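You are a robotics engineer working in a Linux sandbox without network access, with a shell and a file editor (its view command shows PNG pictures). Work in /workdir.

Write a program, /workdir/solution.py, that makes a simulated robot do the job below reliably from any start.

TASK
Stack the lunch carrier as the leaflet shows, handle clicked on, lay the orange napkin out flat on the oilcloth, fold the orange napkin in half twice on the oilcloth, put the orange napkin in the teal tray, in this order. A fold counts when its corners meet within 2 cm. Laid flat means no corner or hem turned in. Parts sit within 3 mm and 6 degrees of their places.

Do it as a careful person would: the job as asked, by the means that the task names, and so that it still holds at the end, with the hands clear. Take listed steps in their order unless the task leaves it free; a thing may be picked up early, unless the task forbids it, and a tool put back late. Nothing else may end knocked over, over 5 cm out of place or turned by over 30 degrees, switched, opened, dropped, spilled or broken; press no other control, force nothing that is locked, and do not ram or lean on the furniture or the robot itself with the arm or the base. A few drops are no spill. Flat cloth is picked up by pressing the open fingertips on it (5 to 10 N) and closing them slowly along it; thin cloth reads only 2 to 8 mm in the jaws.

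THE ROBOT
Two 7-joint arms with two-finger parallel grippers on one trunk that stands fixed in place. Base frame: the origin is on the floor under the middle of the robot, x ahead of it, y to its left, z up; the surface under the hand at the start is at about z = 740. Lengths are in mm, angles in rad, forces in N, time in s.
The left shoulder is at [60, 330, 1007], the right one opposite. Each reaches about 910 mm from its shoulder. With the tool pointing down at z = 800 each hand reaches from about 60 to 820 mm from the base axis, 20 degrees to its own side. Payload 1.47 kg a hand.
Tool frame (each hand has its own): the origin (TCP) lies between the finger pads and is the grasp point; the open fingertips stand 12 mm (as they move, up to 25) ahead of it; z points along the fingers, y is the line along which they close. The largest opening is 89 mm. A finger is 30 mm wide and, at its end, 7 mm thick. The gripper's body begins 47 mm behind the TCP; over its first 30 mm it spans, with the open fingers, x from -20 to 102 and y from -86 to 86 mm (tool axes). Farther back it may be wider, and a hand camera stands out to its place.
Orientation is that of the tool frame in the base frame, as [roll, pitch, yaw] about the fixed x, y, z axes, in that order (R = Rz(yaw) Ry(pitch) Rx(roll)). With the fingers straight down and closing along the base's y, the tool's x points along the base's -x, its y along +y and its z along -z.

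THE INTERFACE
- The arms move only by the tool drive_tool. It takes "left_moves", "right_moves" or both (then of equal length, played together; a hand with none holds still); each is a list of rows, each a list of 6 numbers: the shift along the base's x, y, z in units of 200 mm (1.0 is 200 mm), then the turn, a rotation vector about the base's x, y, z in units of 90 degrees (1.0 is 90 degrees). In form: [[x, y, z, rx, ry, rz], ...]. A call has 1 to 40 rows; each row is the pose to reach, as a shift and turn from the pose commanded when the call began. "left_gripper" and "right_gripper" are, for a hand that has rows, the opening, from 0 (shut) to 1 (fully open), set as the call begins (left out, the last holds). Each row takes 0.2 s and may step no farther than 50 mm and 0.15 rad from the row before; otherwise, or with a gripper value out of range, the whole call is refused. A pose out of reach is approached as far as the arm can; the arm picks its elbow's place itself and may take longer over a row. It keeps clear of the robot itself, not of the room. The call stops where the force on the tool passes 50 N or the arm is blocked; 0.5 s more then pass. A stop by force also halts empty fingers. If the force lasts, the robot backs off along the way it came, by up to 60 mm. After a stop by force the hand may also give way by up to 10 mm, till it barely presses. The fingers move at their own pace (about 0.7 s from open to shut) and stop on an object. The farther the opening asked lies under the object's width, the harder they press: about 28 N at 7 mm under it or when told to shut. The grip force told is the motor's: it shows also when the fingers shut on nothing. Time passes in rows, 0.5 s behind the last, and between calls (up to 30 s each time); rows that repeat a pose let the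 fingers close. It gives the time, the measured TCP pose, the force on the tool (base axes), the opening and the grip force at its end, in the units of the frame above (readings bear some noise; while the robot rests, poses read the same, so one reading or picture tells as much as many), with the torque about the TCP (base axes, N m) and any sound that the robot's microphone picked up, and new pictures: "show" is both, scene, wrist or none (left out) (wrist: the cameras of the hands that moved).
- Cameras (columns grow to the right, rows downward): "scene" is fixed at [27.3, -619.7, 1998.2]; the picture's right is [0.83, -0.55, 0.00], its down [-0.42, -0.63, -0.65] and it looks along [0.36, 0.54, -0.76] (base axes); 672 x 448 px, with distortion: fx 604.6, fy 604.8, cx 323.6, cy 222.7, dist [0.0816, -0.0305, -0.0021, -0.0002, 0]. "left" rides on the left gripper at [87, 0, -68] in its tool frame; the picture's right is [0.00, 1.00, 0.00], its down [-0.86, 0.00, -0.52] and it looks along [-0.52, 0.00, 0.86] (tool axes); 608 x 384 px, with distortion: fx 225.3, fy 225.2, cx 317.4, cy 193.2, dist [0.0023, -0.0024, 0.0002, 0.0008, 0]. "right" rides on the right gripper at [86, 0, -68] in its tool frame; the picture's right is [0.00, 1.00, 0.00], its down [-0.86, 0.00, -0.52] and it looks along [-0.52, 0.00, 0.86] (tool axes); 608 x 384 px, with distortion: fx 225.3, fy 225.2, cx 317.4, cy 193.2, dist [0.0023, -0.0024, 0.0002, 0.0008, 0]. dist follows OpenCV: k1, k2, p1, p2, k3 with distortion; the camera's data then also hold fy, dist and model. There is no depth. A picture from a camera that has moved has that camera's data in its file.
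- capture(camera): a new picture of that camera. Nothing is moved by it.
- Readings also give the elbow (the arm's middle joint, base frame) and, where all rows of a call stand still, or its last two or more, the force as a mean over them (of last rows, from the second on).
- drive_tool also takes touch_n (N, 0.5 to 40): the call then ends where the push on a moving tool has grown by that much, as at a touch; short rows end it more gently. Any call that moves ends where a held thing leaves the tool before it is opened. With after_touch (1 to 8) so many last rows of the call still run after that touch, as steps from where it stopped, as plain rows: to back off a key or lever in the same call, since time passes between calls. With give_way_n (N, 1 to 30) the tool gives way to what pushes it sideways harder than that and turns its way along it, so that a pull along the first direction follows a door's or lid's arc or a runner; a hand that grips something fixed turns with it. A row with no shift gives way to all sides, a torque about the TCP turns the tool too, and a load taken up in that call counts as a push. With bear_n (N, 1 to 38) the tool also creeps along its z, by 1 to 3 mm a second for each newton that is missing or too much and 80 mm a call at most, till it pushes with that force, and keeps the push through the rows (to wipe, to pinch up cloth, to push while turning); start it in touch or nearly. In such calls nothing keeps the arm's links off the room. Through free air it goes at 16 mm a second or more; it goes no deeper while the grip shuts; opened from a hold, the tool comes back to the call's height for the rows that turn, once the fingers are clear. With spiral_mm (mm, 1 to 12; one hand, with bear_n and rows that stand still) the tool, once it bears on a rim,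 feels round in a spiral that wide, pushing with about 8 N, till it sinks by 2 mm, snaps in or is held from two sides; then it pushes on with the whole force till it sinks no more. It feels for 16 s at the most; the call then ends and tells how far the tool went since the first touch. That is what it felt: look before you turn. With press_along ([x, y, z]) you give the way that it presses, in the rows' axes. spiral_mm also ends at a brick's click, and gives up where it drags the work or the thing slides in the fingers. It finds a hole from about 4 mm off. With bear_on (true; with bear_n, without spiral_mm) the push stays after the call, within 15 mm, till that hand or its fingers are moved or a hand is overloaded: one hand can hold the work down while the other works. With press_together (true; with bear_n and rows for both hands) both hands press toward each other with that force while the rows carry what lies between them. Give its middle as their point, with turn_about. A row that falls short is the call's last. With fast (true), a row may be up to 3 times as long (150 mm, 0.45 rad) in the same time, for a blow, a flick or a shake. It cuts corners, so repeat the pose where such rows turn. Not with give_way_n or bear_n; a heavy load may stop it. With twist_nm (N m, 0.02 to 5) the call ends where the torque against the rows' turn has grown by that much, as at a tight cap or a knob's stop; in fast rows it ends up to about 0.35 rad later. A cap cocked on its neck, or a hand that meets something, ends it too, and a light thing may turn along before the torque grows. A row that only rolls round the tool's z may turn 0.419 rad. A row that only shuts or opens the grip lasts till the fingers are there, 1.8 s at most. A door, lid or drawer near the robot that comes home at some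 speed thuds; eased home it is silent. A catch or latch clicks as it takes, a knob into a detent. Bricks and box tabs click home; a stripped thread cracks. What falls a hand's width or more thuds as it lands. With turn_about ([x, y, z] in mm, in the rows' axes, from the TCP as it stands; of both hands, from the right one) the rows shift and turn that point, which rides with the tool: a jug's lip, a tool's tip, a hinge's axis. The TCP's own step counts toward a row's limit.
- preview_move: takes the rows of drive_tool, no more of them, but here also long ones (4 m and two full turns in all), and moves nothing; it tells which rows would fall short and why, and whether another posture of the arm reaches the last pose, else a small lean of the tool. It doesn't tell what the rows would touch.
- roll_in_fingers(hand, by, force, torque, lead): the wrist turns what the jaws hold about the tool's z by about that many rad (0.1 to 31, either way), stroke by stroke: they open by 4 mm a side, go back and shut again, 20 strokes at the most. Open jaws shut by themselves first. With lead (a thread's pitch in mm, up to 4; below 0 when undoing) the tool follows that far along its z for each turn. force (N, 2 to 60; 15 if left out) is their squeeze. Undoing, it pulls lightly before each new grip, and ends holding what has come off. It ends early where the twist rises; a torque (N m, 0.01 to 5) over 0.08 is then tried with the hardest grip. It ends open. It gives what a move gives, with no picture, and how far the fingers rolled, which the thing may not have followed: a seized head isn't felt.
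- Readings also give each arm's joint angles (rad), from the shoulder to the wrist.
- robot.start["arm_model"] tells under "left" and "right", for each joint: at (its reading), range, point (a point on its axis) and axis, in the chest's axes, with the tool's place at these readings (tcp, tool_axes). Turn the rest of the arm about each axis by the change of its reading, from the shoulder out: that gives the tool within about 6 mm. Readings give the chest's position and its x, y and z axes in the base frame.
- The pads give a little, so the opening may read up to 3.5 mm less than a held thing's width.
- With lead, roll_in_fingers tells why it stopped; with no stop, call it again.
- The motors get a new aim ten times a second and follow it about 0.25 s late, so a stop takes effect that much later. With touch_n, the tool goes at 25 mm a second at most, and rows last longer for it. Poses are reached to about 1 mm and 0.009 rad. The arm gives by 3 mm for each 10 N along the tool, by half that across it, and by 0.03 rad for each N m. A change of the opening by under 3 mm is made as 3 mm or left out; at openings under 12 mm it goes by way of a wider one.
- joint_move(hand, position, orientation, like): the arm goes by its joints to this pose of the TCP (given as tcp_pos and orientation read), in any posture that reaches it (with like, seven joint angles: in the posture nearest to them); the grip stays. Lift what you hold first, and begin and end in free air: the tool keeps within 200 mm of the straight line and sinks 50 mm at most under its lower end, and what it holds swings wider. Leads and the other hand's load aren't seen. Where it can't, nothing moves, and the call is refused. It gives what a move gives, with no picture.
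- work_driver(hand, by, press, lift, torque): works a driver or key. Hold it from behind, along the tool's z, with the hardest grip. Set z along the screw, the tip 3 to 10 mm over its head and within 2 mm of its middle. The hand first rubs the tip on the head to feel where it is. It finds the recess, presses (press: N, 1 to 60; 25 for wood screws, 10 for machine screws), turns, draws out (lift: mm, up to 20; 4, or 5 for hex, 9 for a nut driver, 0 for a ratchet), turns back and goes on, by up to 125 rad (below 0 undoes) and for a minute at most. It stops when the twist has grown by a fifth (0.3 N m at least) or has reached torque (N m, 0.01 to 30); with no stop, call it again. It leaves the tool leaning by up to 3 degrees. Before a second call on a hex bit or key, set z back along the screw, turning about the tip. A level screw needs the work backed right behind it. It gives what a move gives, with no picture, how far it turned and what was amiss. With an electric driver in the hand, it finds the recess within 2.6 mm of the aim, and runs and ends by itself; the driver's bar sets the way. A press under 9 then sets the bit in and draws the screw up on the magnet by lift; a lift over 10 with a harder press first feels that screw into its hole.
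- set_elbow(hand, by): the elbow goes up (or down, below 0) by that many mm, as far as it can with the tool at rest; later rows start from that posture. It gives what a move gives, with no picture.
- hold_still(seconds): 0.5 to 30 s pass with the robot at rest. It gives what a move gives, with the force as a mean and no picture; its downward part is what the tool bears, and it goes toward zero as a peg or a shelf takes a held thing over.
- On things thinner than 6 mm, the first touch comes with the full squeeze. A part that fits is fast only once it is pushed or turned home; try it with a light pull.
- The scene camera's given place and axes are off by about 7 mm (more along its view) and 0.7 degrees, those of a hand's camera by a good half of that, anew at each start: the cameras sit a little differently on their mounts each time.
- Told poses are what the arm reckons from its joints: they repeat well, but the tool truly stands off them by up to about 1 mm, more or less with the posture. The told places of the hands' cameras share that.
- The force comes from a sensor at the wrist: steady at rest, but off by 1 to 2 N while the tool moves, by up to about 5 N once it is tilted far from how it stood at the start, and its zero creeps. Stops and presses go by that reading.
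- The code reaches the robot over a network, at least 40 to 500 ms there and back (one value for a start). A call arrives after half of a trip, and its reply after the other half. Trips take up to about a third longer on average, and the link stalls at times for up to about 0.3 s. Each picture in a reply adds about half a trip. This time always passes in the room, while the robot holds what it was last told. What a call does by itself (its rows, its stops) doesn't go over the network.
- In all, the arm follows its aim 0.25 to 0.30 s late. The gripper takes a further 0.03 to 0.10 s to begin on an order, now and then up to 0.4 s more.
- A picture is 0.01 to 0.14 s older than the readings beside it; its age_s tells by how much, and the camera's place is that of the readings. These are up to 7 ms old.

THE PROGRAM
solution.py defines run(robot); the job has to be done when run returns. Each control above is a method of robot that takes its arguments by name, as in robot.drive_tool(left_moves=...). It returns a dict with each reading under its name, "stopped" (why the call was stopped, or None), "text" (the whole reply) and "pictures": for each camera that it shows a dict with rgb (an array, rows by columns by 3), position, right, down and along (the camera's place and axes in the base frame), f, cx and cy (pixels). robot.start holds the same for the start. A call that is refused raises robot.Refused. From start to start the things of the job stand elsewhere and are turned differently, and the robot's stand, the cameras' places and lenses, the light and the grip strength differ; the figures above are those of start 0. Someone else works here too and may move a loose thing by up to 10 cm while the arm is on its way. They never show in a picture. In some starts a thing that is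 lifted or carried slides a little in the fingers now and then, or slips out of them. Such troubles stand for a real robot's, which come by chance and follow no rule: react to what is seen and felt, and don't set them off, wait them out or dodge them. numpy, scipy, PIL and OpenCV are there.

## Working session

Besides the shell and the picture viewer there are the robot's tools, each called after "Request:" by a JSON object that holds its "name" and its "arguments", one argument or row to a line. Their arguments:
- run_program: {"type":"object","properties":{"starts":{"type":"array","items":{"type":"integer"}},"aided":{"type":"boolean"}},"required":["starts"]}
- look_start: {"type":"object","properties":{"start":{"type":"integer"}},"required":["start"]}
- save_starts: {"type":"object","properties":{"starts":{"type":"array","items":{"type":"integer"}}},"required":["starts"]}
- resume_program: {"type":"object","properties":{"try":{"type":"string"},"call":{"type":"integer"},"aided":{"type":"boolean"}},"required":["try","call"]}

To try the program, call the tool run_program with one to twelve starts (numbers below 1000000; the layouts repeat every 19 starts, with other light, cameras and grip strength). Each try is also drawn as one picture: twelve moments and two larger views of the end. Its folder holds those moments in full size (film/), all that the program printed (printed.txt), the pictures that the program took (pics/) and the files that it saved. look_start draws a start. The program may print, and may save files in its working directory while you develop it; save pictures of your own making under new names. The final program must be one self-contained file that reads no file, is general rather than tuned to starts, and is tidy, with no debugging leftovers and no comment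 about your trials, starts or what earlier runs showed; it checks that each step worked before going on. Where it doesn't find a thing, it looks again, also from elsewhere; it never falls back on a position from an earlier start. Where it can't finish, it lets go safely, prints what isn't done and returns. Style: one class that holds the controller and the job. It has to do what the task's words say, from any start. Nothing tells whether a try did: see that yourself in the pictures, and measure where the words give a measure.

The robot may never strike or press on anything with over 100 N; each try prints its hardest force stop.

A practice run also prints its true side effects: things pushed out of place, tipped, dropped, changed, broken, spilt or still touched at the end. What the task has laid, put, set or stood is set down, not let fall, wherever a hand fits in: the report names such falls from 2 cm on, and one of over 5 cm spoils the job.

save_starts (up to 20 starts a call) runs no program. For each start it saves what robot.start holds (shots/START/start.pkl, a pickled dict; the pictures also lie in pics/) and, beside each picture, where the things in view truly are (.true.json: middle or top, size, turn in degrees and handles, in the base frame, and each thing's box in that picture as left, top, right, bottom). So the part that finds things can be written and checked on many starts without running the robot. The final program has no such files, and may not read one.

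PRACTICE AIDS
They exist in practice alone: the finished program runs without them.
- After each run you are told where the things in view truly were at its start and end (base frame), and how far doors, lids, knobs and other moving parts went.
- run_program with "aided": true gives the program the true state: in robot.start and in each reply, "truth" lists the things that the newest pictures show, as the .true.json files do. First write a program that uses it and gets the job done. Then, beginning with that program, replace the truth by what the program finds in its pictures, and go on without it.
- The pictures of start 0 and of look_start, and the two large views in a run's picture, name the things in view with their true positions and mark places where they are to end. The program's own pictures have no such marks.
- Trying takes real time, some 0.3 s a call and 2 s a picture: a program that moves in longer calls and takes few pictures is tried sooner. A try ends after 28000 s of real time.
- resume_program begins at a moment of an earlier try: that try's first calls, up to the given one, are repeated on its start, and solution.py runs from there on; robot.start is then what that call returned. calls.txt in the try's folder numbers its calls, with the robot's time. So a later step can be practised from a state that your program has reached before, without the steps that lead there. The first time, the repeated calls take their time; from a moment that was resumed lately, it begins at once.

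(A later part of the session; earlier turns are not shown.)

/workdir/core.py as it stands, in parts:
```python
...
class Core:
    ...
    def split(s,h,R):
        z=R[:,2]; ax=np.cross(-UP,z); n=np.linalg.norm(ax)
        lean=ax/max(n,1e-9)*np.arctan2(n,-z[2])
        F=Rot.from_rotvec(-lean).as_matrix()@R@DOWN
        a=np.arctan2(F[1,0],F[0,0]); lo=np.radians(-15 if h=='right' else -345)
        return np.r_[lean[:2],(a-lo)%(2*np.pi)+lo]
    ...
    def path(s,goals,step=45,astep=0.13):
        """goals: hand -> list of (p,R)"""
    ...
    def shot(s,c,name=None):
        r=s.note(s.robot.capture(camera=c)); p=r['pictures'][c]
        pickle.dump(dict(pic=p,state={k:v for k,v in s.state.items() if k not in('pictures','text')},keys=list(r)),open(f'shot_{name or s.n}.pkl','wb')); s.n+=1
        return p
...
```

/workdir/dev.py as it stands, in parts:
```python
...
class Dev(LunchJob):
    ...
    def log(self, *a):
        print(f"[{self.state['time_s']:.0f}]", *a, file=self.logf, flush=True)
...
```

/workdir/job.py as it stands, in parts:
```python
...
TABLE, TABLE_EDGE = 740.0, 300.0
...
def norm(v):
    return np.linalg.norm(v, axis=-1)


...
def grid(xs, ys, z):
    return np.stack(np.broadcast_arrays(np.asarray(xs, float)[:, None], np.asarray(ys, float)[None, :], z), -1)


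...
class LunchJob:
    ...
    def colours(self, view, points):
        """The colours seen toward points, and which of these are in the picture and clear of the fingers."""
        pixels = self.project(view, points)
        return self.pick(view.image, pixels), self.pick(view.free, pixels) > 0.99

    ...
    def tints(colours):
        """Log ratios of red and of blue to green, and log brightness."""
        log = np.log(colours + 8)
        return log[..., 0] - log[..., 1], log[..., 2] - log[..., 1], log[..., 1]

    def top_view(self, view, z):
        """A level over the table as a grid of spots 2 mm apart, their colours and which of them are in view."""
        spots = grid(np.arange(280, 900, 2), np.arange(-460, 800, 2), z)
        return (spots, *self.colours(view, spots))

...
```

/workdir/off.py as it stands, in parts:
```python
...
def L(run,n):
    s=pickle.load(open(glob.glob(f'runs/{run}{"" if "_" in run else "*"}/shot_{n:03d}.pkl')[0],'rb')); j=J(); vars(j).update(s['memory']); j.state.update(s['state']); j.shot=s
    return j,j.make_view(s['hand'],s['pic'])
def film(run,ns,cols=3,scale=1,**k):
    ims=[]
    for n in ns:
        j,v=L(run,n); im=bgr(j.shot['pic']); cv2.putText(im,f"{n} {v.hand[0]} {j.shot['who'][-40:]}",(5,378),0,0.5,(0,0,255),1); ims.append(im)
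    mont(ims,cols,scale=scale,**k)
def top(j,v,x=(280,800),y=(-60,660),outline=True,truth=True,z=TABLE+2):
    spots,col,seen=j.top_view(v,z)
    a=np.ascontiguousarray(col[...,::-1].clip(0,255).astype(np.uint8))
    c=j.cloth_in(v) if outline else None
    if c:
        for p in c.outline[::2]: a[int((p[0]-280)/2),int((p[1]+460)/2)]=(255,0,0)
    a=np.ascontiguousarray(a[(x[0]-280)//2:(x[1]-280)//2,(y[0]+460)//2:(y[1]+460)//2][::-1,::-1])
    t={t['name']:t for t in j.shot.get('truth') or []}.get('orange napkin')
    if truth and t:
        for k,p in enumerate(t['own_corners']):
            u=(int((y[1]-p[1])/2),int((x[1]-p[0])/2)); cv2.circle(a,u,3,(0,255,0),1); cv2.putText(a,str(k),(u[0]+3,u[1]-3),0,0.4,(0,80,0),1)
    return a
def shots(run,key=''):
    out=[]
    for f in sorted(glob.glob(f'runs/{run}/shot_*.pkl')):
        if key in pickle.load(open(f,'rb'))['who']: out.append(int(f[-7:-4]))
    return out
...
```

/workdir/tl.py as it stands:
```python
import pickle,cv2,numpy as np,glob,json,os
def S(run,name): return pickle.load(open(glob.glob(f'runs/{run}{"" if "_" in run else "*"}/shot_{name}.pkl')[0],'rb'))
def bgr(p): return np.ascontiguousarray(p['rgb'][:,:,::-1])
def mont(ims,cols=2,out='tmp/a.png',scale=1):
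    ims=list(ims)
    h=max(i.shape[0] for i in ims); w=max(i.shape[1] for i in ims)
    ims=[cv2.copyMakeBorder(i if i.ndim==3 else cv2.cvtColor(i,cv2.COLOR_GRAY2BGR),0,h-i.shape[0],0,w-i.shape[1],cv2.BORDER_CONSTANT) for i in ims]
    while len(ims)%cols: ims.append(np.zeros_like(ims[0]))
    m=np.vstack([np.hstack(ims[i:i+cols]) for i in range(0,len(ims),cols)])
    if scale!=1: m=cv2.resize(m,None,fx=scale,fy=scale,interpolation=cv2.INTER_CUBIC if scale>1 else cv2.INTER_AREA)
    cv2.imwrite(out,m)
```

```bash
cd /workdir; cat >> off.py <<'E'
def recs(run):
    out=[]
    for l in open(f'runs/{run}/log.txt'):
        if ' REC ' in l:
            p=[x.strip() for x in l.split(' REC ')[1].split('|')]; out.append(dict(run=run,tag=p[0],kind=p[1],note=p[2],open=float(p[3].split()[1]),shot=int(p[4].split()[1])))
    return out
def after(r):
    """the last picture of the look that follows a record"""
    n=r['shot']; t=L(r['run'],n)[0].state['time_s']
    while os.path.exists(f"runs/{r['run']}/shot_{n+1:03d}.pkl") and L(r['run'],n+1)[0].state['time_s']-t<9: n+=1
    return n
def tiles(rs,cols=6,k=1.6,x=(-235,175),y=(-165,225),name='tmp/a.png'):
    ims=[]
    for r in rs:
        if r is None: ims.append(np.zeros((1,1,3),np.uint8)); continue
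        j,v=L(r['run'],after(r)); O=j.oilcloth[0]; xx=(O[0]+x[0],O[0]+x[1]); yy=(O[1]+y[0],O[1]+y[1])
        v.image=j.shot['pic']['rgb'].astype(np.float32)
        sp=grid(np.arange(xx[1],xx[0],-2/k),np.arange(yy[1],yy[0],-2/k),TABLE+2); col,_=j.colours(v,sp); col*=150/np.percentile(col[...,0],80); a=np.ascontiguousarray((1.15*col[...,::-1]).clip(0,255).astype(np.uint8))
        t={t['name']:t for t in j.shot.get('truth') or []}.get('orange napkin')
        for p in t['own_corners'] if t else []: cv2.circle(a,(int((yy[1]-p[1])*k/2),int((xx[1]-p[0])*k/2)),2,(0,255,0) if p[2]<742 else (255,255,0),-1)
        cv2.putText(a,f"{r['run'][9:]}:{r['tag']} {r['open']} {r['kind'][-12:]} {r['note'][:18]}",(2,11),0,0.38,(255,255,255),1); ims.append(a)
    mont(ims,cols)
def allrecs(n): return [r for d in sorted(glob.glob(f'runs/{n}_*')) for r in recs(d[5:])]
E
python -c "
from off import *
R=[r for r in allrecs('028') if '!' not in r['note'] and r['kind'].endswith('c2') and int(r['kind'].split()[1].split('/')[0])>280]
out=[]
for v in 'BCG':
    row=sorted([r for r in R if r['tag'].split()[1]==v],key=lambda r:r['tag'][-1]); print(v,len(row)); out+=row+[None]*(-len(row)%6)
tiles(out)
"
```

```text
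B 8
C 6
G 7
```

View /workdir/tmp/a.png

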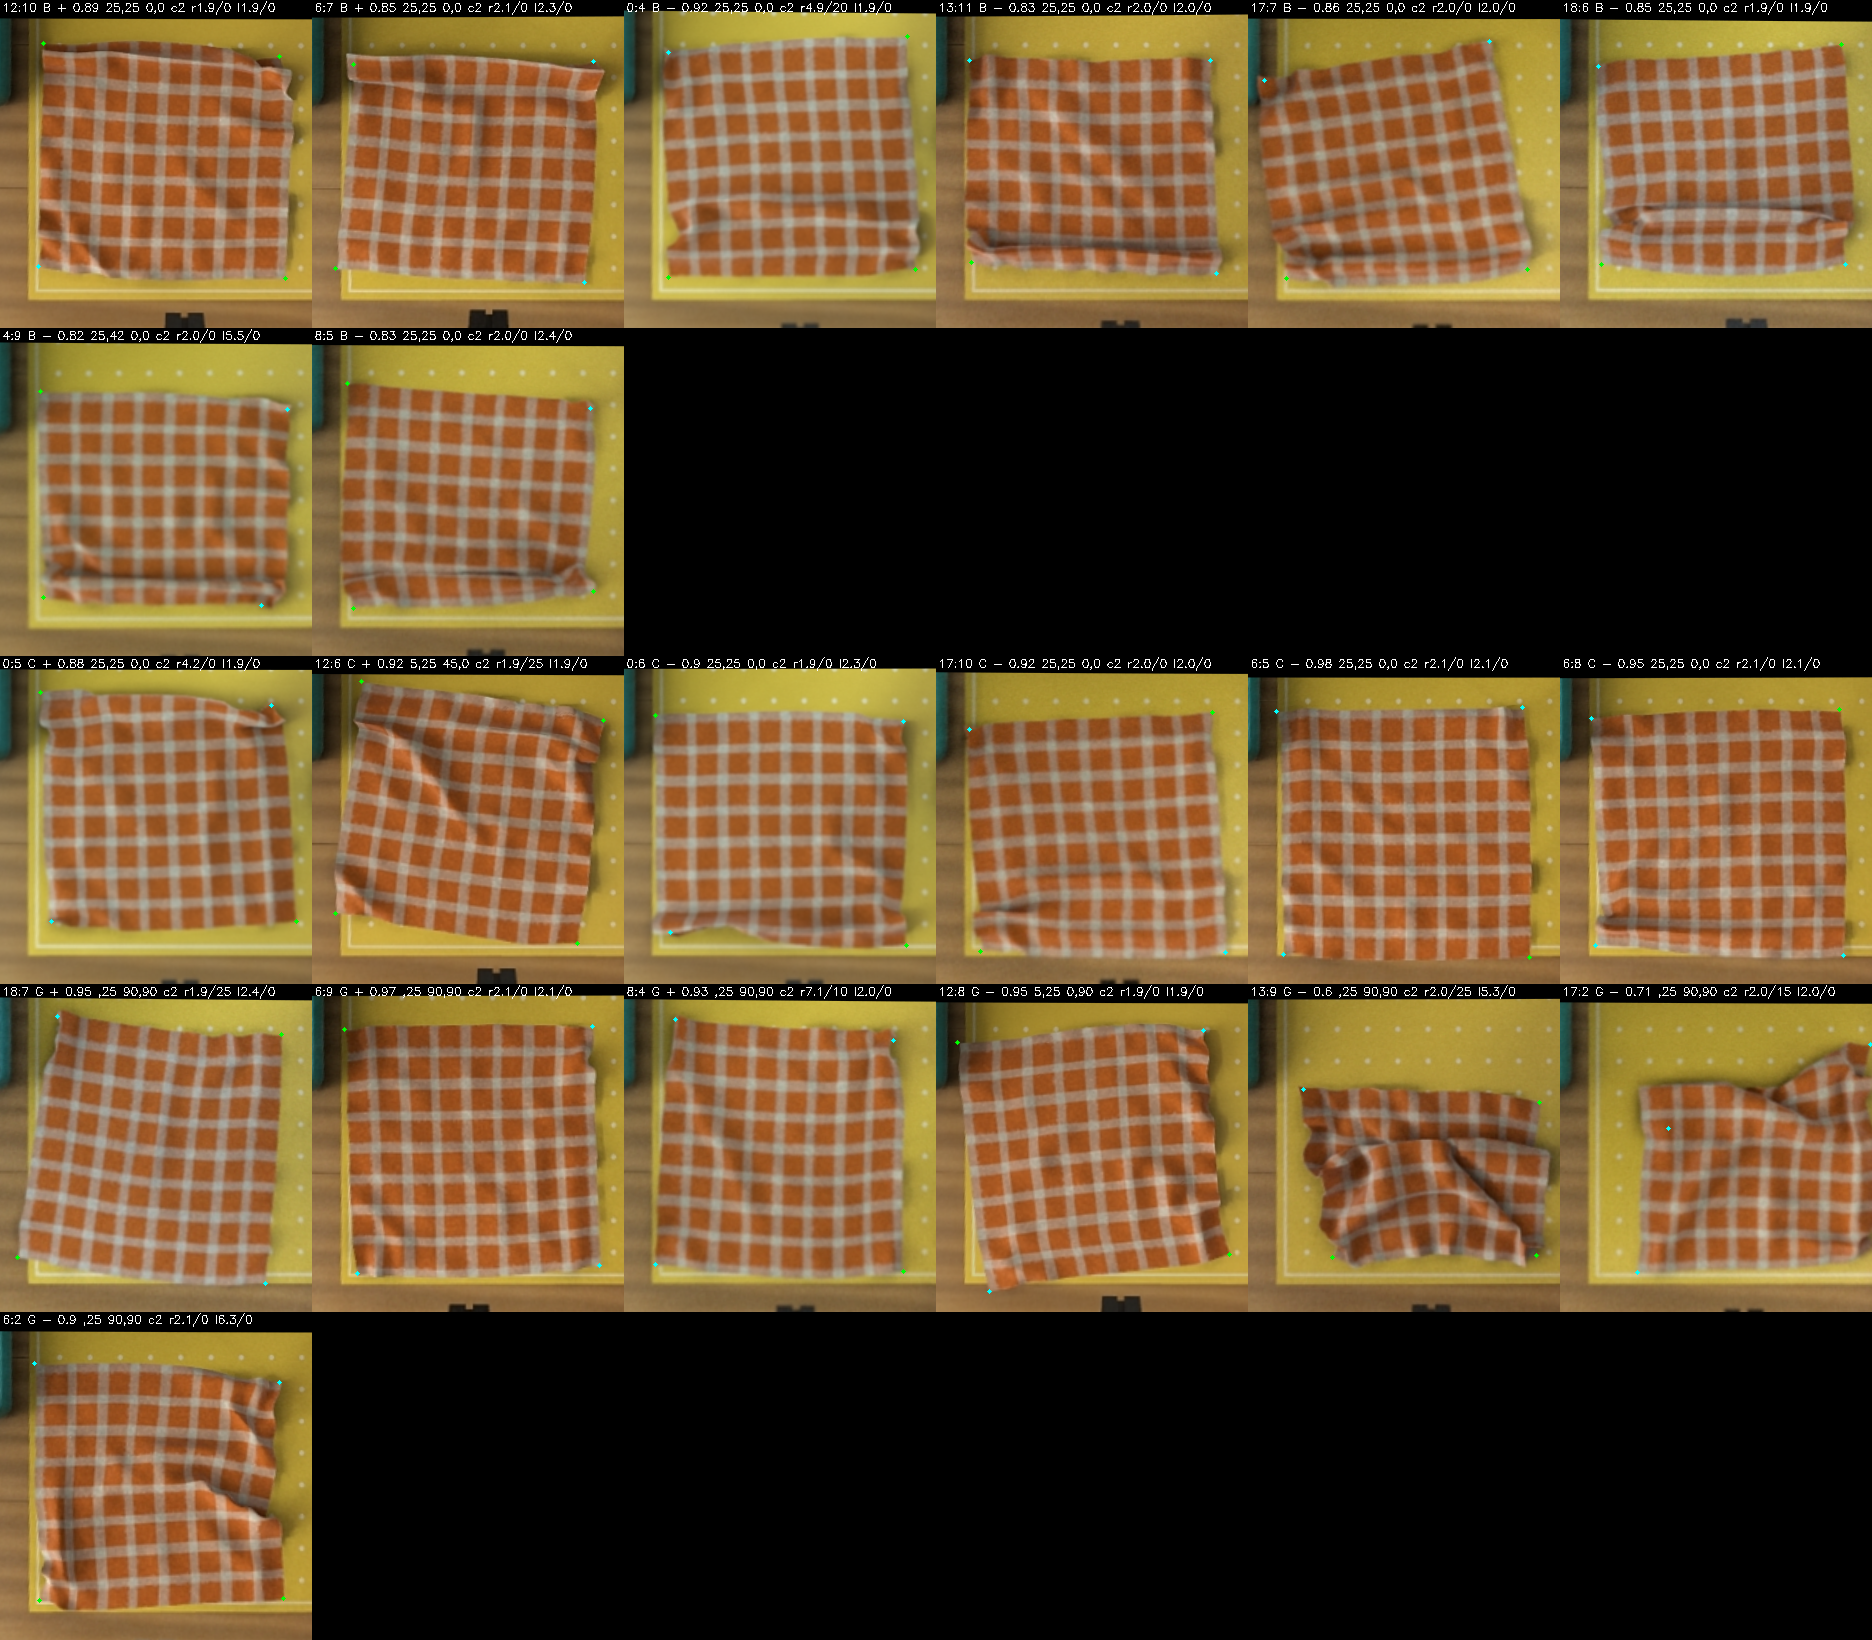

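```bash
cd /workdir; python -c "
from off import *
R=[r for r in allrecs('028') if 'miss' not in r['note'] and 'didn' not in r['note'] and 'stopped' not in r['note'] and r['kind'].endswith('c2') and int(r['kind'].split()[1].split('/')[0])>280]
out=[]
for v in 'FED':
    row=sorted([r for r in R if r['tag'].split()[1]==v],key=lambda r:r['tag'][-1]); print(v,len(row)); out+=row
tiles(out)
"; grep -B4 "TROUBLE the right arm was" runs/028_start0/log.txt | cut -c1-260;  grep -B3 "TROUBLE the right arm was" runs/028_start4/log.txt | head -4| cut -c1-260; grep -B3 "TROUBLE the right arm was" runs/028_start13/log.txt | head -4| cut -c1-260
```

```text
F 11
E 2
D 3
[210] lay/release r 2 [406.2 387.7 977.2] F [-0.2 -0.6  0.4] gap 44.1   j [ 0.8  1.   0.8  0.8 -0.7  1.   0.1]
[210]    text: stops so far: 1, the hardest at 50 N
[212] lay/release r 4 [ 393.   359.1 1096.6] F [0.3 0.  0.2] gap 44.1   j [ 0.8  0.9  0.8  0.7 -0.7  1.2  0. ]
[212]    text: stops so far: 1, the hardest at 50 N
[212] TROUBLE the right arm was stopped: stopped in row 23 (left hand): the force on the tool passed its limit at 50 N (the readings are from after the stop) (hand on the other arm); the commanded pose is now the measured one
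[426]    text: stops so far: 1, the hardest at 50 N
[427] lay/release r 4 [ 354.2  431.4 1081.6] F [-1.2 -0.5  0.3] gap 43.5   j [-1.5 -1.   2.1  0.7  0.8  1.   0.1]
[427]    text: right hand out of reach, approached as far as the arm can: row 4 (row 4: the arm would meet the other arm; short by 24.0 mm and 0.0 rad) | stops so far: 1, the hardest at 50 N
[427] TROUBLE the right arm was stopped: stopped in row 24 (right hand): the force on the tool passed its limit at 50 N (the readings are from after the stop) (hand on the other arm); the commanded pose is now the measured one
[415]    text: stops so far: 1, the hardest at 59 N
[417] lay/release r 4 [ 373.9  383.8 1087. ] F [-0.4 -0.5  0.8] gap 43.9   j [ 1.2  0.8  0.1  0.7 -0.2  1.1  0.4]
[417]    text: stops so far: 1, the hardest at 59 N
[417] TROUBLE the right arm was stopped: stopped in row 25 (left hand): the force on the tool passed its limit at 59 N (the readings are from after the stop) (hand on the other arm); the commanded pose is now the measured one
```

View /workdir/tmp/a.png

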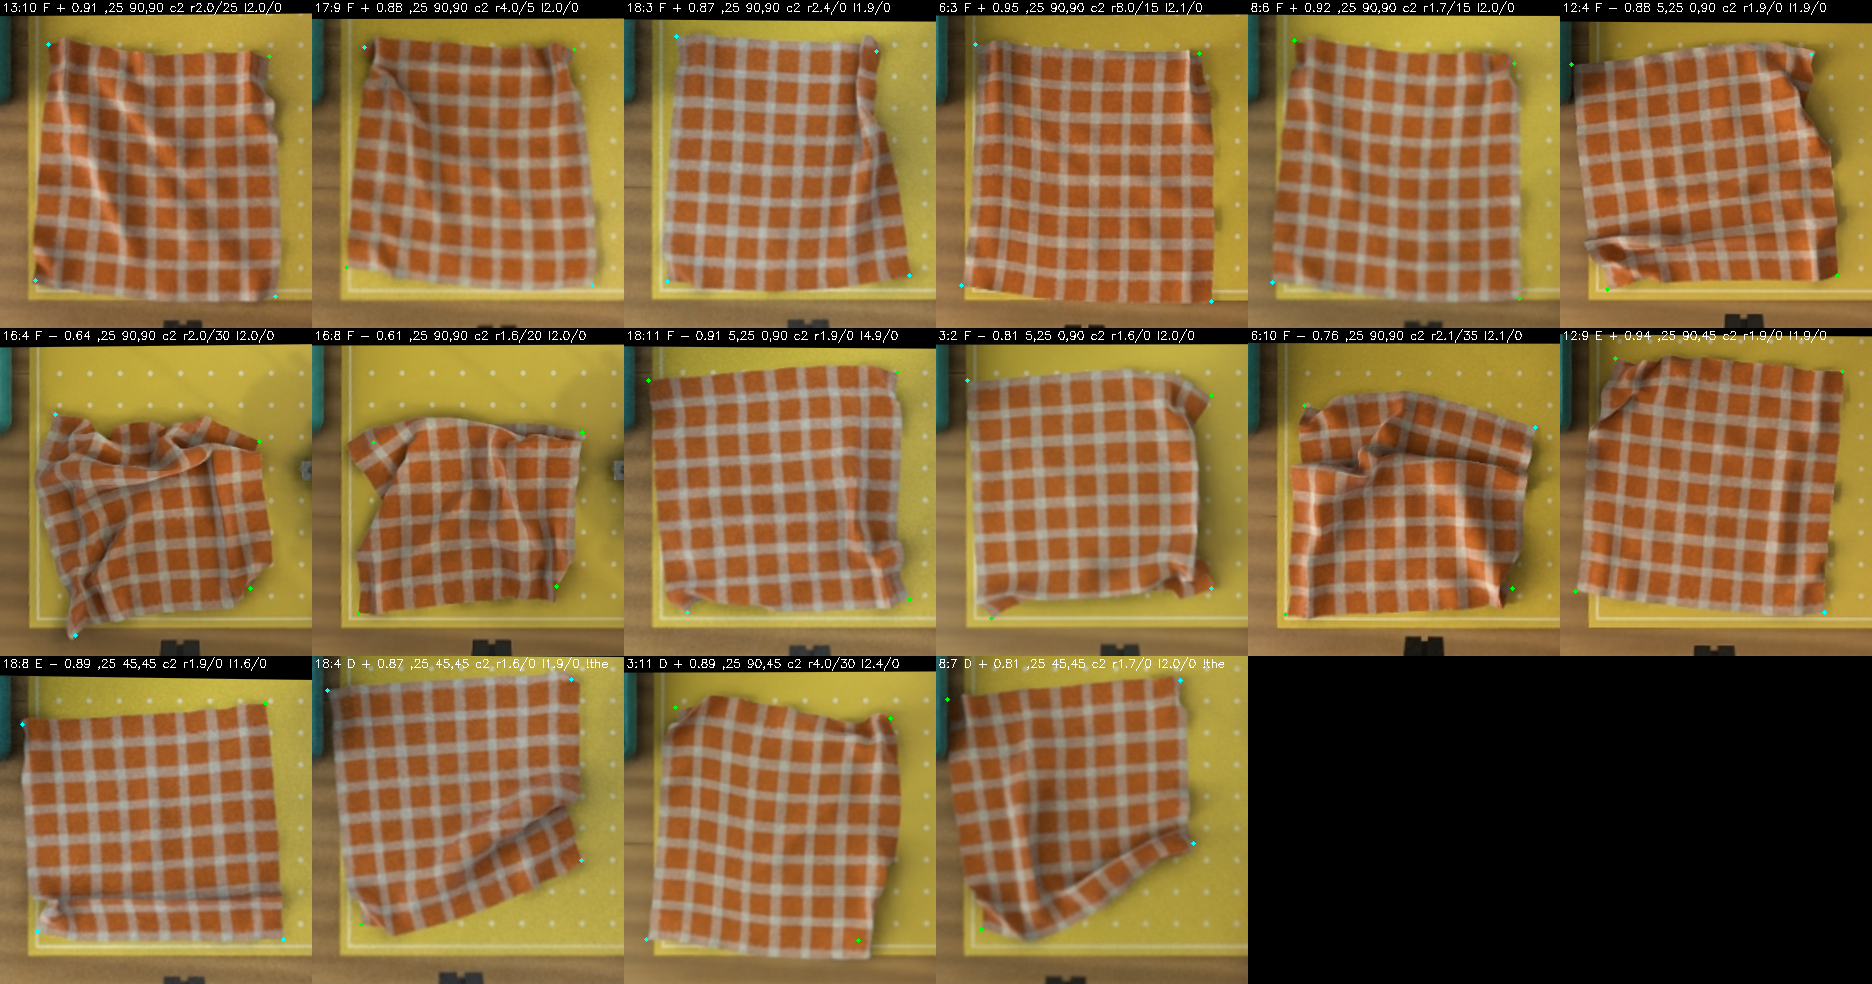

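```bash
cd /workdir; for a in "6 10" "13 9" "16 4" "17 2" "18 4"; do set -- $a; echo "== $a"; grep -B22 "REC $2 " runs/028_start$1/log.txt | grep -v "rub\|release" | sed -e 's/  */ /g' -e 's/\[ /[/g' | cut -c1-230 | tail -12; done
```

```text
== 6 10
[520] text: right hand out of reach, approached as far as the arm can: row 1 (row 1: the arm is stretched; short by 3.0 mm and 0.0 rad)
[525] pinch/travel l 19 [633.1 435.8 864.3] F [0.1 0.3 -0.2] gap 39.9 j [0.1 0.5 -0.3 1.7 0.2 1. -1.9]
[526] pinch/pinch l 6 [633.2 436.2 786. ] F [0. 0.4 -0.1] gap 39.9 j [0.1 0.6 -0.3 1.7 0.2 0.8 -1.9]
[528] pinch/pinch l 3 [633.4 436.6 765.3] F [0. 0.4 1.1] gap 39.9 {'touch_n': 3} STOP the force on the tool changed by as much as was asked; the j [0.1 0.7 -0.3 1.7 0.2 0.8 -1.9]
[540] spread/lay l 32 [706.9 404. 1107.7] F [0.2 0.1 -0.2] gap 2.1 j [0.2 0.6 -0.5 0.9 0.3 1.5 -0.3]
[540] spread/lay r 32 [699.2 178.3 1111.3] F [1.3 0.5 1.6] gap 2.1 j [-2.1 -0.9 2.3 0.8 0.8 0.8 0.3]
[542] spread/lay l 6 [388. 404.9 781.2] F [0.1 0.1 -0.2] gap 2.1 {'fast': True} j [0.4 -0. -0.6 2.7 -0.1 0.5 -0.2]
[542] spread/lay r 6 [388.5 188.9 780.5] F [0.5 0.1 0.5] gap 2.1 {'fast': True} j [-1.6 -0.9 2.4 1.6 0.7 1. 0.5]
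[544] spread/lay l 3 [367.9 404.7 770. ] F [0. 0.5 -0.4] gap 2.1 j [0.3 -0.1 -0.6 2.8 -0.1 0.4 -0.2]
[544] spread/lay r 3 [369.5 189.5 772.1] F [1.1 0.2 4.3] gap 2.1 j [-1.5 -0.9 2.4 1.6 0.7 1. 0.5]
[546] REC 10 F - | hem 308/1.0 25,25 90,90 c2 | r2.1/35 l2.1/0 | open 0.76 top 777 sides [289, 262, 285, 202] | shot 25
== 13 9
[517] text: stops so far: 3, the hardest at 59 N
[518] spread/lay l 3 [369.4 362.2 770.2] F [1.7 -1.4 2.2] gap 1.7 j [0.3 -0.1 -0.4 2.8 -0.1 0.4 -0.1]
[518] spread/lay r 3 [369.8 161.4 771. ] F [0.5 0. 3.1] gap 2.0 j [0.9 0.6 0.2 1.8 -0.1 0.8 1. ]
[518] text: stops so far: 3, the hardest at 59 N
[520] text: stops so far: 3, the hardest at 59 N
[521] text: stops so far: 3, the hardest at 59 N
[523] text: stops so far: 3, the hardest at 59 N
[524] text: stops so far: 3, the hardest at 59 N
[525] text: stops so far: 3, the hardest at 59 N
[527] text: stops so far: 3, the hardest at 59 N
[527] REC 9 G - | hem 311/1.0 42,25 90,90 c2 | r2.0/25 l5.3/0 | open 0.6 top 779 sides [255, 214, 296, 191] | shot 19
== 16 4
[291] pinch/pinch r 4 [411.5 404.4 770.1] F [0.2 0.5 0.6] gap 40.0 {'touch_n': 3} STOP the force on the tool changed by as much as was asked; the j [1.1 1.3 0.1 0.8 0.3 0.7 2.5]
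[300] pinch/travel l 20 [644.3 376.8 864.4] F [0.1 -0.5 0.2] gap 40.0 j [0.1 0.5 -0.2 1.7 0.1 1. -1.9]
[302] pinch/pinch l 6 [644.5 376.4 785.9] F [0.1 -0.5 0.4] gap 40.0 j [0. 0.6 -0.1 1.7 0.1 0.8 -1.9]
[303] pinch/pinch l 3 [644.6 376.3 766.1] F [0. -0.3 1.2] gap 40.0 {'touch_n': 3} STOP the force on the tool changed by as much as was asked; the j [0.1 0.7 -0.2 1.7 0.1 0.8 -1.9]
[315] spread/lay l 35 [728. 345.2 1130.4] F [0.3 -0.4 0.3] gap 2.0 j [0.2 0.6 -0.4 0.9 0.2 1.4 -0.2]
[315] spread/lay r 35 [722.4 140.1 1132.1] F [-0.1 0.6 0.4] gap 1.6 j [0.6 0.8 0.1 0.8 -0.1 0.8 0.6]
[318] spread/lay l 7 [390.2 344.9 780.2] F [0.4 -0.2 0.3] gap 2.0 {'fast': True} j [0.4 -0.1 -0.4 2.8 -0.1 0.4 -0.1]
[318] spread/lay r 7 [389.8 149.8 779.9] F [0.3 -0.1 -0.1] gap 2.0 {'fast': True} j [0.9 0.6 0.1 1.8 -0.1 0.8 0.9]
[320] spread/lay l 3 [370. 345.4 769.1] F [0.3 -0.3 0.4] gap 2.0 j [0.4 -0.1 -0.4 2.8 -0.1 0.4 -0. ]
[320] spread/lay r 3 [369.9 149.8 768.6] F [0.3 -0.3 1.3] gap 2.0 j [0.9 0.6 0.1 1.8 -0.1 0.7 1. ]
[324] REC 4 F - | hem 287/0.7 25,25 90,90 c2 | r2.0/30 l2.0/0 | open 0.64 top 783 sides [277, 257, 184, 227] | shot 15
== 17 2
[234] spread/lay l 34 [728.2 350.4 1129.8] F [0.2 -0.5 -0.3] gap 2.0 j [-0. 0.6 0. 0.9 -0. 1.5 -0.1]
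[234] spread/lay r 34 [721.7 144.9 1132.4] F [0.1 0.3 0.3] gap 2.0 j [-2.1 -0.9 2.1 0.8 1. 0.9 0.3]
[236] spread/lay l 7 [388.2 350.2 781. ] F [0.2 -0.4 -0.2] gap 2.0 {'fast': True} j [-0.1 -0.1 0. 2.8 -0. 0.5 -0.1]
[236] spread/lay r 7 [388.5 154.8 780.1] F [0.1 0.3 -0.1] gap 2.0 {'fast': True} j [-1.4 -0.9 2.2 1.7 0.8 1. 0.4]
[238] spread/lay l 3 [368.8 350.3 769.8] F [0.3 -0.5 -0.2] gap 2.0 j [-0.1 -0.1 0. 2.8 -0. 0.4 -0.1]
[238] spread/lay r 3 [368.9 154.9 769. ] F [0. 0.3 1. ] gap 2.0 j [-1.4 -0.9 2.2 1.7 0.8 1. 0.4]
[246] REC 2 G - | hem 287/0.9 25,25 90,90 c2 | r2.0/15 l2.0/0 | open 0.71 top 772 sides [298, 249, 273, 183] | shot 12
== 18 4
[277] pinch/travel l 11 [383.8 459.5 864.8] F [0.3 -0.1 0.3] gap 40.0 j [-0.2 -0.2 -0.2 2.6 -0.1 0.8 0.2]
[279] pinch/pinch l 6 [383.8 459.4 786.9] F [0.1 -0.3 0.2] gap 40.0 j [-0.2 -0. -0.2 2.7 -0. 0.5 0.2]
[281] pinch/pinch l 4 [384.3 459.6 765.9] F [0.3 0. 1.1] gap 40.0 {'touch_n': 3} STOP the force on the tool changed by as much as was asked; the j [-0.2 0.1 -0.2 2.7 0. 0.4 0.2]
[290] spread/lay l 25 [699.1 458.1 1075.5] F [0.2 -0.1 0.2] gap 1.9 j [-0.2 0.7 -0.1 0.8 0.1 1.6 0.3]
[290] spread/lay r 25 [688.9 221.9 1071.2] F [0.9 -0.9 -1.8] gap 0.8 j [-2. -1.1 1.9 0.7 1.3 0.9 1. ]
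[292] spread/lay l 6 [466.4 458.6 848.1] F [0.3 -0.2 -0.2] gap 1.9 {'fast': True} STOP the held thing left the tool; the commanded pose is now the j [-0.2 0. -0.1 2.4 0. 0.7 0.2]
[292] spread/lay r 6 [466.5 232.4 850.1] F [0.2 -0.2 0.2] gap 0.0 {'fast': True} STOP the held thing left the tool; the commanded pose is now the j [-1.7 -1.2 2. 1. 1. 1.4 1.2]
[295] spread/lay l 4 [394. 458.2 769. ] F [0. 0. 0.1] gap 1.9 j [-0.2 0.1 -0.2 2.7 0. 0.4 0.1]
[295] spread/lay r 4 [393.4 233. 769.5] F [-0.2 -0.2 -0.2] gap 0.0 j [-1.5 -1.2 2. 1.3 1.1 1.3 1.2]
[298] TROUBLE the napkin couldn't be laid down as planned
[298] REC 4 D + | hem 306/1.0 25,25 45,45 c2 | r1.6/0 l1.9/0 !the napkin couldn't be laid down as planned | open 0.87 top 778 sides [296, 286, 227, 305] | shot 13
```

```bash
cd /workdir; python -c "
from off import *
film('028_start10',[8,9,10,11],cols=2)
j,v=L('028_start10',8)
spots,col,seen=j.top_view(v,TABLE+2); red,blue,_=j.tints(col); plaid=0.39*np.exp(red)+0.61*np.exp(blue)
wood = seen & (red > 0.08) & (red < 0.36) & (blue > -0.62) & (blue < -0.28); print(wood.sum(),np.median(plaid[wood]),np.median(red[wood]),np.median(blue[wood]))
m=seen&(norm(spots[...,:2]-(492,638))<40); print(np.percentile(red[m],[10,30,50,70,90]),np.percentile(blue[m],[10,30,50,70,90]),np.percentile(plaid[m],[10,30,50,70,90]))
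m=seen&(norm(spots[...,:2]-(360,530))<20); print(np.percentile(red[m],[10,30,50,70,90]),np.percentile(blue[m],[10,30,50,70,90]),np.percentile(plaid[m],[10,30,50,70,90]))
m=seen&(norm(spots[...,:2]-(540,420))<20); print(np.percentile(red[m],[10,30,50,70,90]),np.percentile(blue[m],[10,30,50,70,90]),np.percentile(plaid[m],[10,30,50,70,90]))
"
```

```text
20751 0.8783448 0.15032959 -0.3598523
[0.1  0.17 0.25 0.35 0.48] [-0.58 -0.31 -0.2  -0.13 -0.09] [0.97 0.98 0.99 1.   1.01]
[0.14 0.15 0.16 0.16 0.17] [-0.44 -0.39 -0.38 -0.38 -0.37] [0.84 0.87 0.87 0.88 0.88]
[0.01 0.02 0.02 0.03 0.03] [-0.8  -0.79 -0.79 -0.78 -0.68] [0.67 0.68 0.68 0.68 0.71]
```

View /workdir/tmp/a.png

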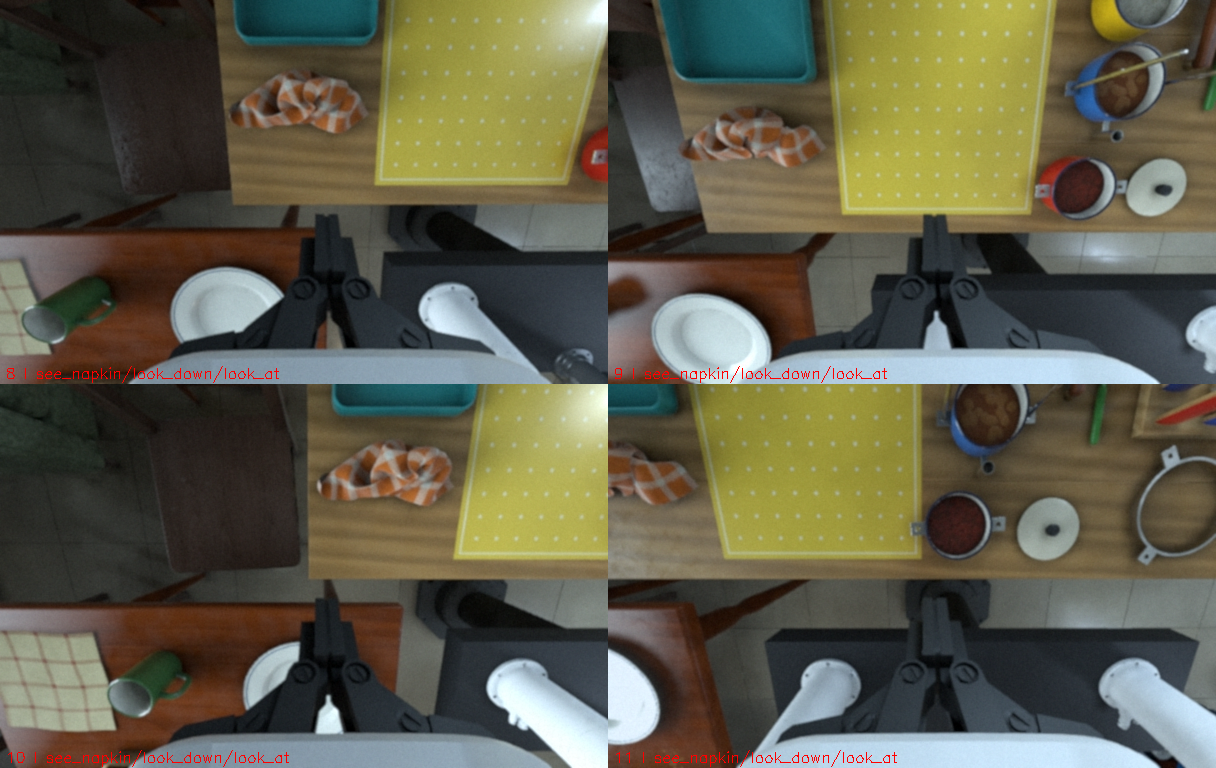

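```bash
cd /workdir; cat > t4.py <<'E'
from off import *
for r in sorted(glob.glob('runs/028_*')+glob.glob('runs/025_*')):
    r=r[5:]; ns=shots(r,'see_napkin')
    line=r
    for n in (ns[0],ns[-1]):
        j,v=L(r,n); t={t['name']:t for t in j.shot['truth']}.get('orange napkin')
        if not t: continue
        spots,col,seen=j.top_view(v,TABLE+2); red,blue,_=j.tints(col); plaid=0.39*np.exp(red)+0.61*np.exp(blue)
        seen&=spots[...,0]>300
        wood = seen & (red > 0.08) & (red < 0.36) & (blue > -0.62) & (blue < -0.28)
        m=seen&(norm(spots[...,:2]-t['centre'][:2])<45); o=m&(red>np.percentile(red[m],75))
        line+=' | wood %.2f %.2f %.2f p99 %.2f orange %.2f %.2f +%.2f'%(np.median(red[wood]),np.median(blue[wood]),np.median(plaid[wood]),np.percentile(red[wood],99),np.median(red[o]),np.median(blue[o]),np.median(plaid[o])-np.median(plaid[wood]))
    print(line)
E
python t4.py; python -c "
from off import *
R={(r['run'][9:],r['tag'].split()[0]):r for r in allrecs('028')}
tiles([R[k] for k in (('6','5'),('6','9'),('18','7'),('8','4'),('6','3'),('12','8'))],cols=3,k=3)
"
```

```text
025_start0 | wood 0.20 -0.43 0.88 p99 0.34 orange 0.57 -0.75 +0.11 | wood 0.19 -0.40 0.89 p99 0.35 orange 0.55 -0.79 +0.07
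025_start1 | wood 0.26 -0.50 0.87 p99 0.35 orange 0.59 -0.85 +0.09 | wood 0.23 -0.45 0.88 p99 0.34 orange 0.60 -0.85 +0.09
025_start11 | wood 0.18 -0.39 0.88 p99 0.33 orange 0.49 -0.59 +0.10 | wood 0.18 -0.37 0.89 p99 0.34 orange 0.53 -0.72 +0.07
025_start16 | wood 0.22 -0.43 0.88 p99 0.33 orange 0.54 -0.64 +0.10 | wood 0.22 -0.39 0.90 p99 0.34 orange 0.58 -0.82 +0.07
025_start18 | wood 0.21 -0.40 0.89 p99 0.31 orange 0.52 -0.62 +0.09 | wood 0.19 -0.35 0.90 p99 0.34 orange 0.55 -0.72 +0.07
025_start2 | wood 0.24 -0.47 0.88 p99 0.34 orange 0.60 -0.79 +0.11 | wood 0.22 -0.41 0.89 p99 0.34 orange 0.58 -0.76 +0.09
025_start5 | wood 0.20 -0.41 0.88 p99 0.33 orange 0.54 -0.72 +0.08 | wood 0.19 -0.37 0.89 p99 0.34 orange 0.56 -0.80 +0.07
025_start8 | wood 0.21 -0.43 0.88 p99 0.34 orange 0.55 -0.72 +0.09 | wood 0.19 -0.38 0.89 p99 0.35 orange 0.58 -0.81 +0.07
028_start0 | wood 0.20 -0.43 0.88 p99 0.34 orange 0.57 -0.75 +0.10 | wood 0.19 -0.39 0.89 p99 0.35 orange 0.54 -0.78 +0.07
028_start1 | wood 0.26 -0.50 0.87 p99 0.35 orange 0.59 -0.85 +0.09 | wood 0.24 -0.46 0.88 p99 0.35 orange 0.61 -0.87 +0.09
028_start10 | wood 0.15 -0.36 0.88 p99 0.33 orange 0.46 -0.53 +0.10 | wood 0.15 -0.35 0.88 p99 0.33 orange 0.44 -0.49 +0.10
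028_start12 | wood 0.28 -0.49 0.89 p99 0.35 orange 0.63 -0.84 +0.11 | wood 0.26 -0.43 0.91 p99 0.35 orange 0.61 -0.84 +0.08
028_start13 | wood 0.26 -0.45 0.90 p99 0.35 orange 0.61 -0.78 +0.10 | wood 0.25 -0.41 0.91 p99 0.35 orange 0.60 -0.78 +0.08
028_start16 | wood 0.22 -0.43 0.88 p99 0.33 orange 0.54 -0.64 +0.10 | wood 0.22 -0.41 0.89 p99 0.35 orange 0.59 -0.83 +0.08
028_start17 | wood 0.23 -0.45 0.88 p99 0.35 orange 0.57 -0.72 +0.10 | wood 0.22 -0.41 0.89 p99 0.35 orange 0.59 -0.81 +0.08
028_start18 | wood 0.21 -0.40 0.89 p99 0.32 orange 0.52 -0.63 +0.09 | wood 0.19 -0.35 0.90 p99 0.35 orange 0.55 -0.74 +0.06
028_start3 | wood 0.21 -0.45 0.87 p99 0.34 orange 0.54 -0.73 +0.09 | wood 0.20 -0.40 0.89 p99 0.35 orange 0.55 -0.80 +0.07
028_start4 | wood 0.20 -0.45 0.86 p99 0.34 orange 0.50 -0.59 +0.12 | wood 0.17 -0.40 0.87 p99 0.35 orange 0.53 -0.79 +0.07
028_start6 | wood 0.27 -0.46 0.90 p99 0.35 orange 0.62 -0.79 +0.11 | wood 0.24 -0.39 0.91 p99 0.35 orange 0.63 -0.84 +0.09
028_start8 | wood 0.21 -0.43 0.88 p99 0.34 orange 0.55 -0.72 +0.09 | wood 0.19 -0.37 0.89 p99 0.35 orange 0.56 -0.78 +0.07
```

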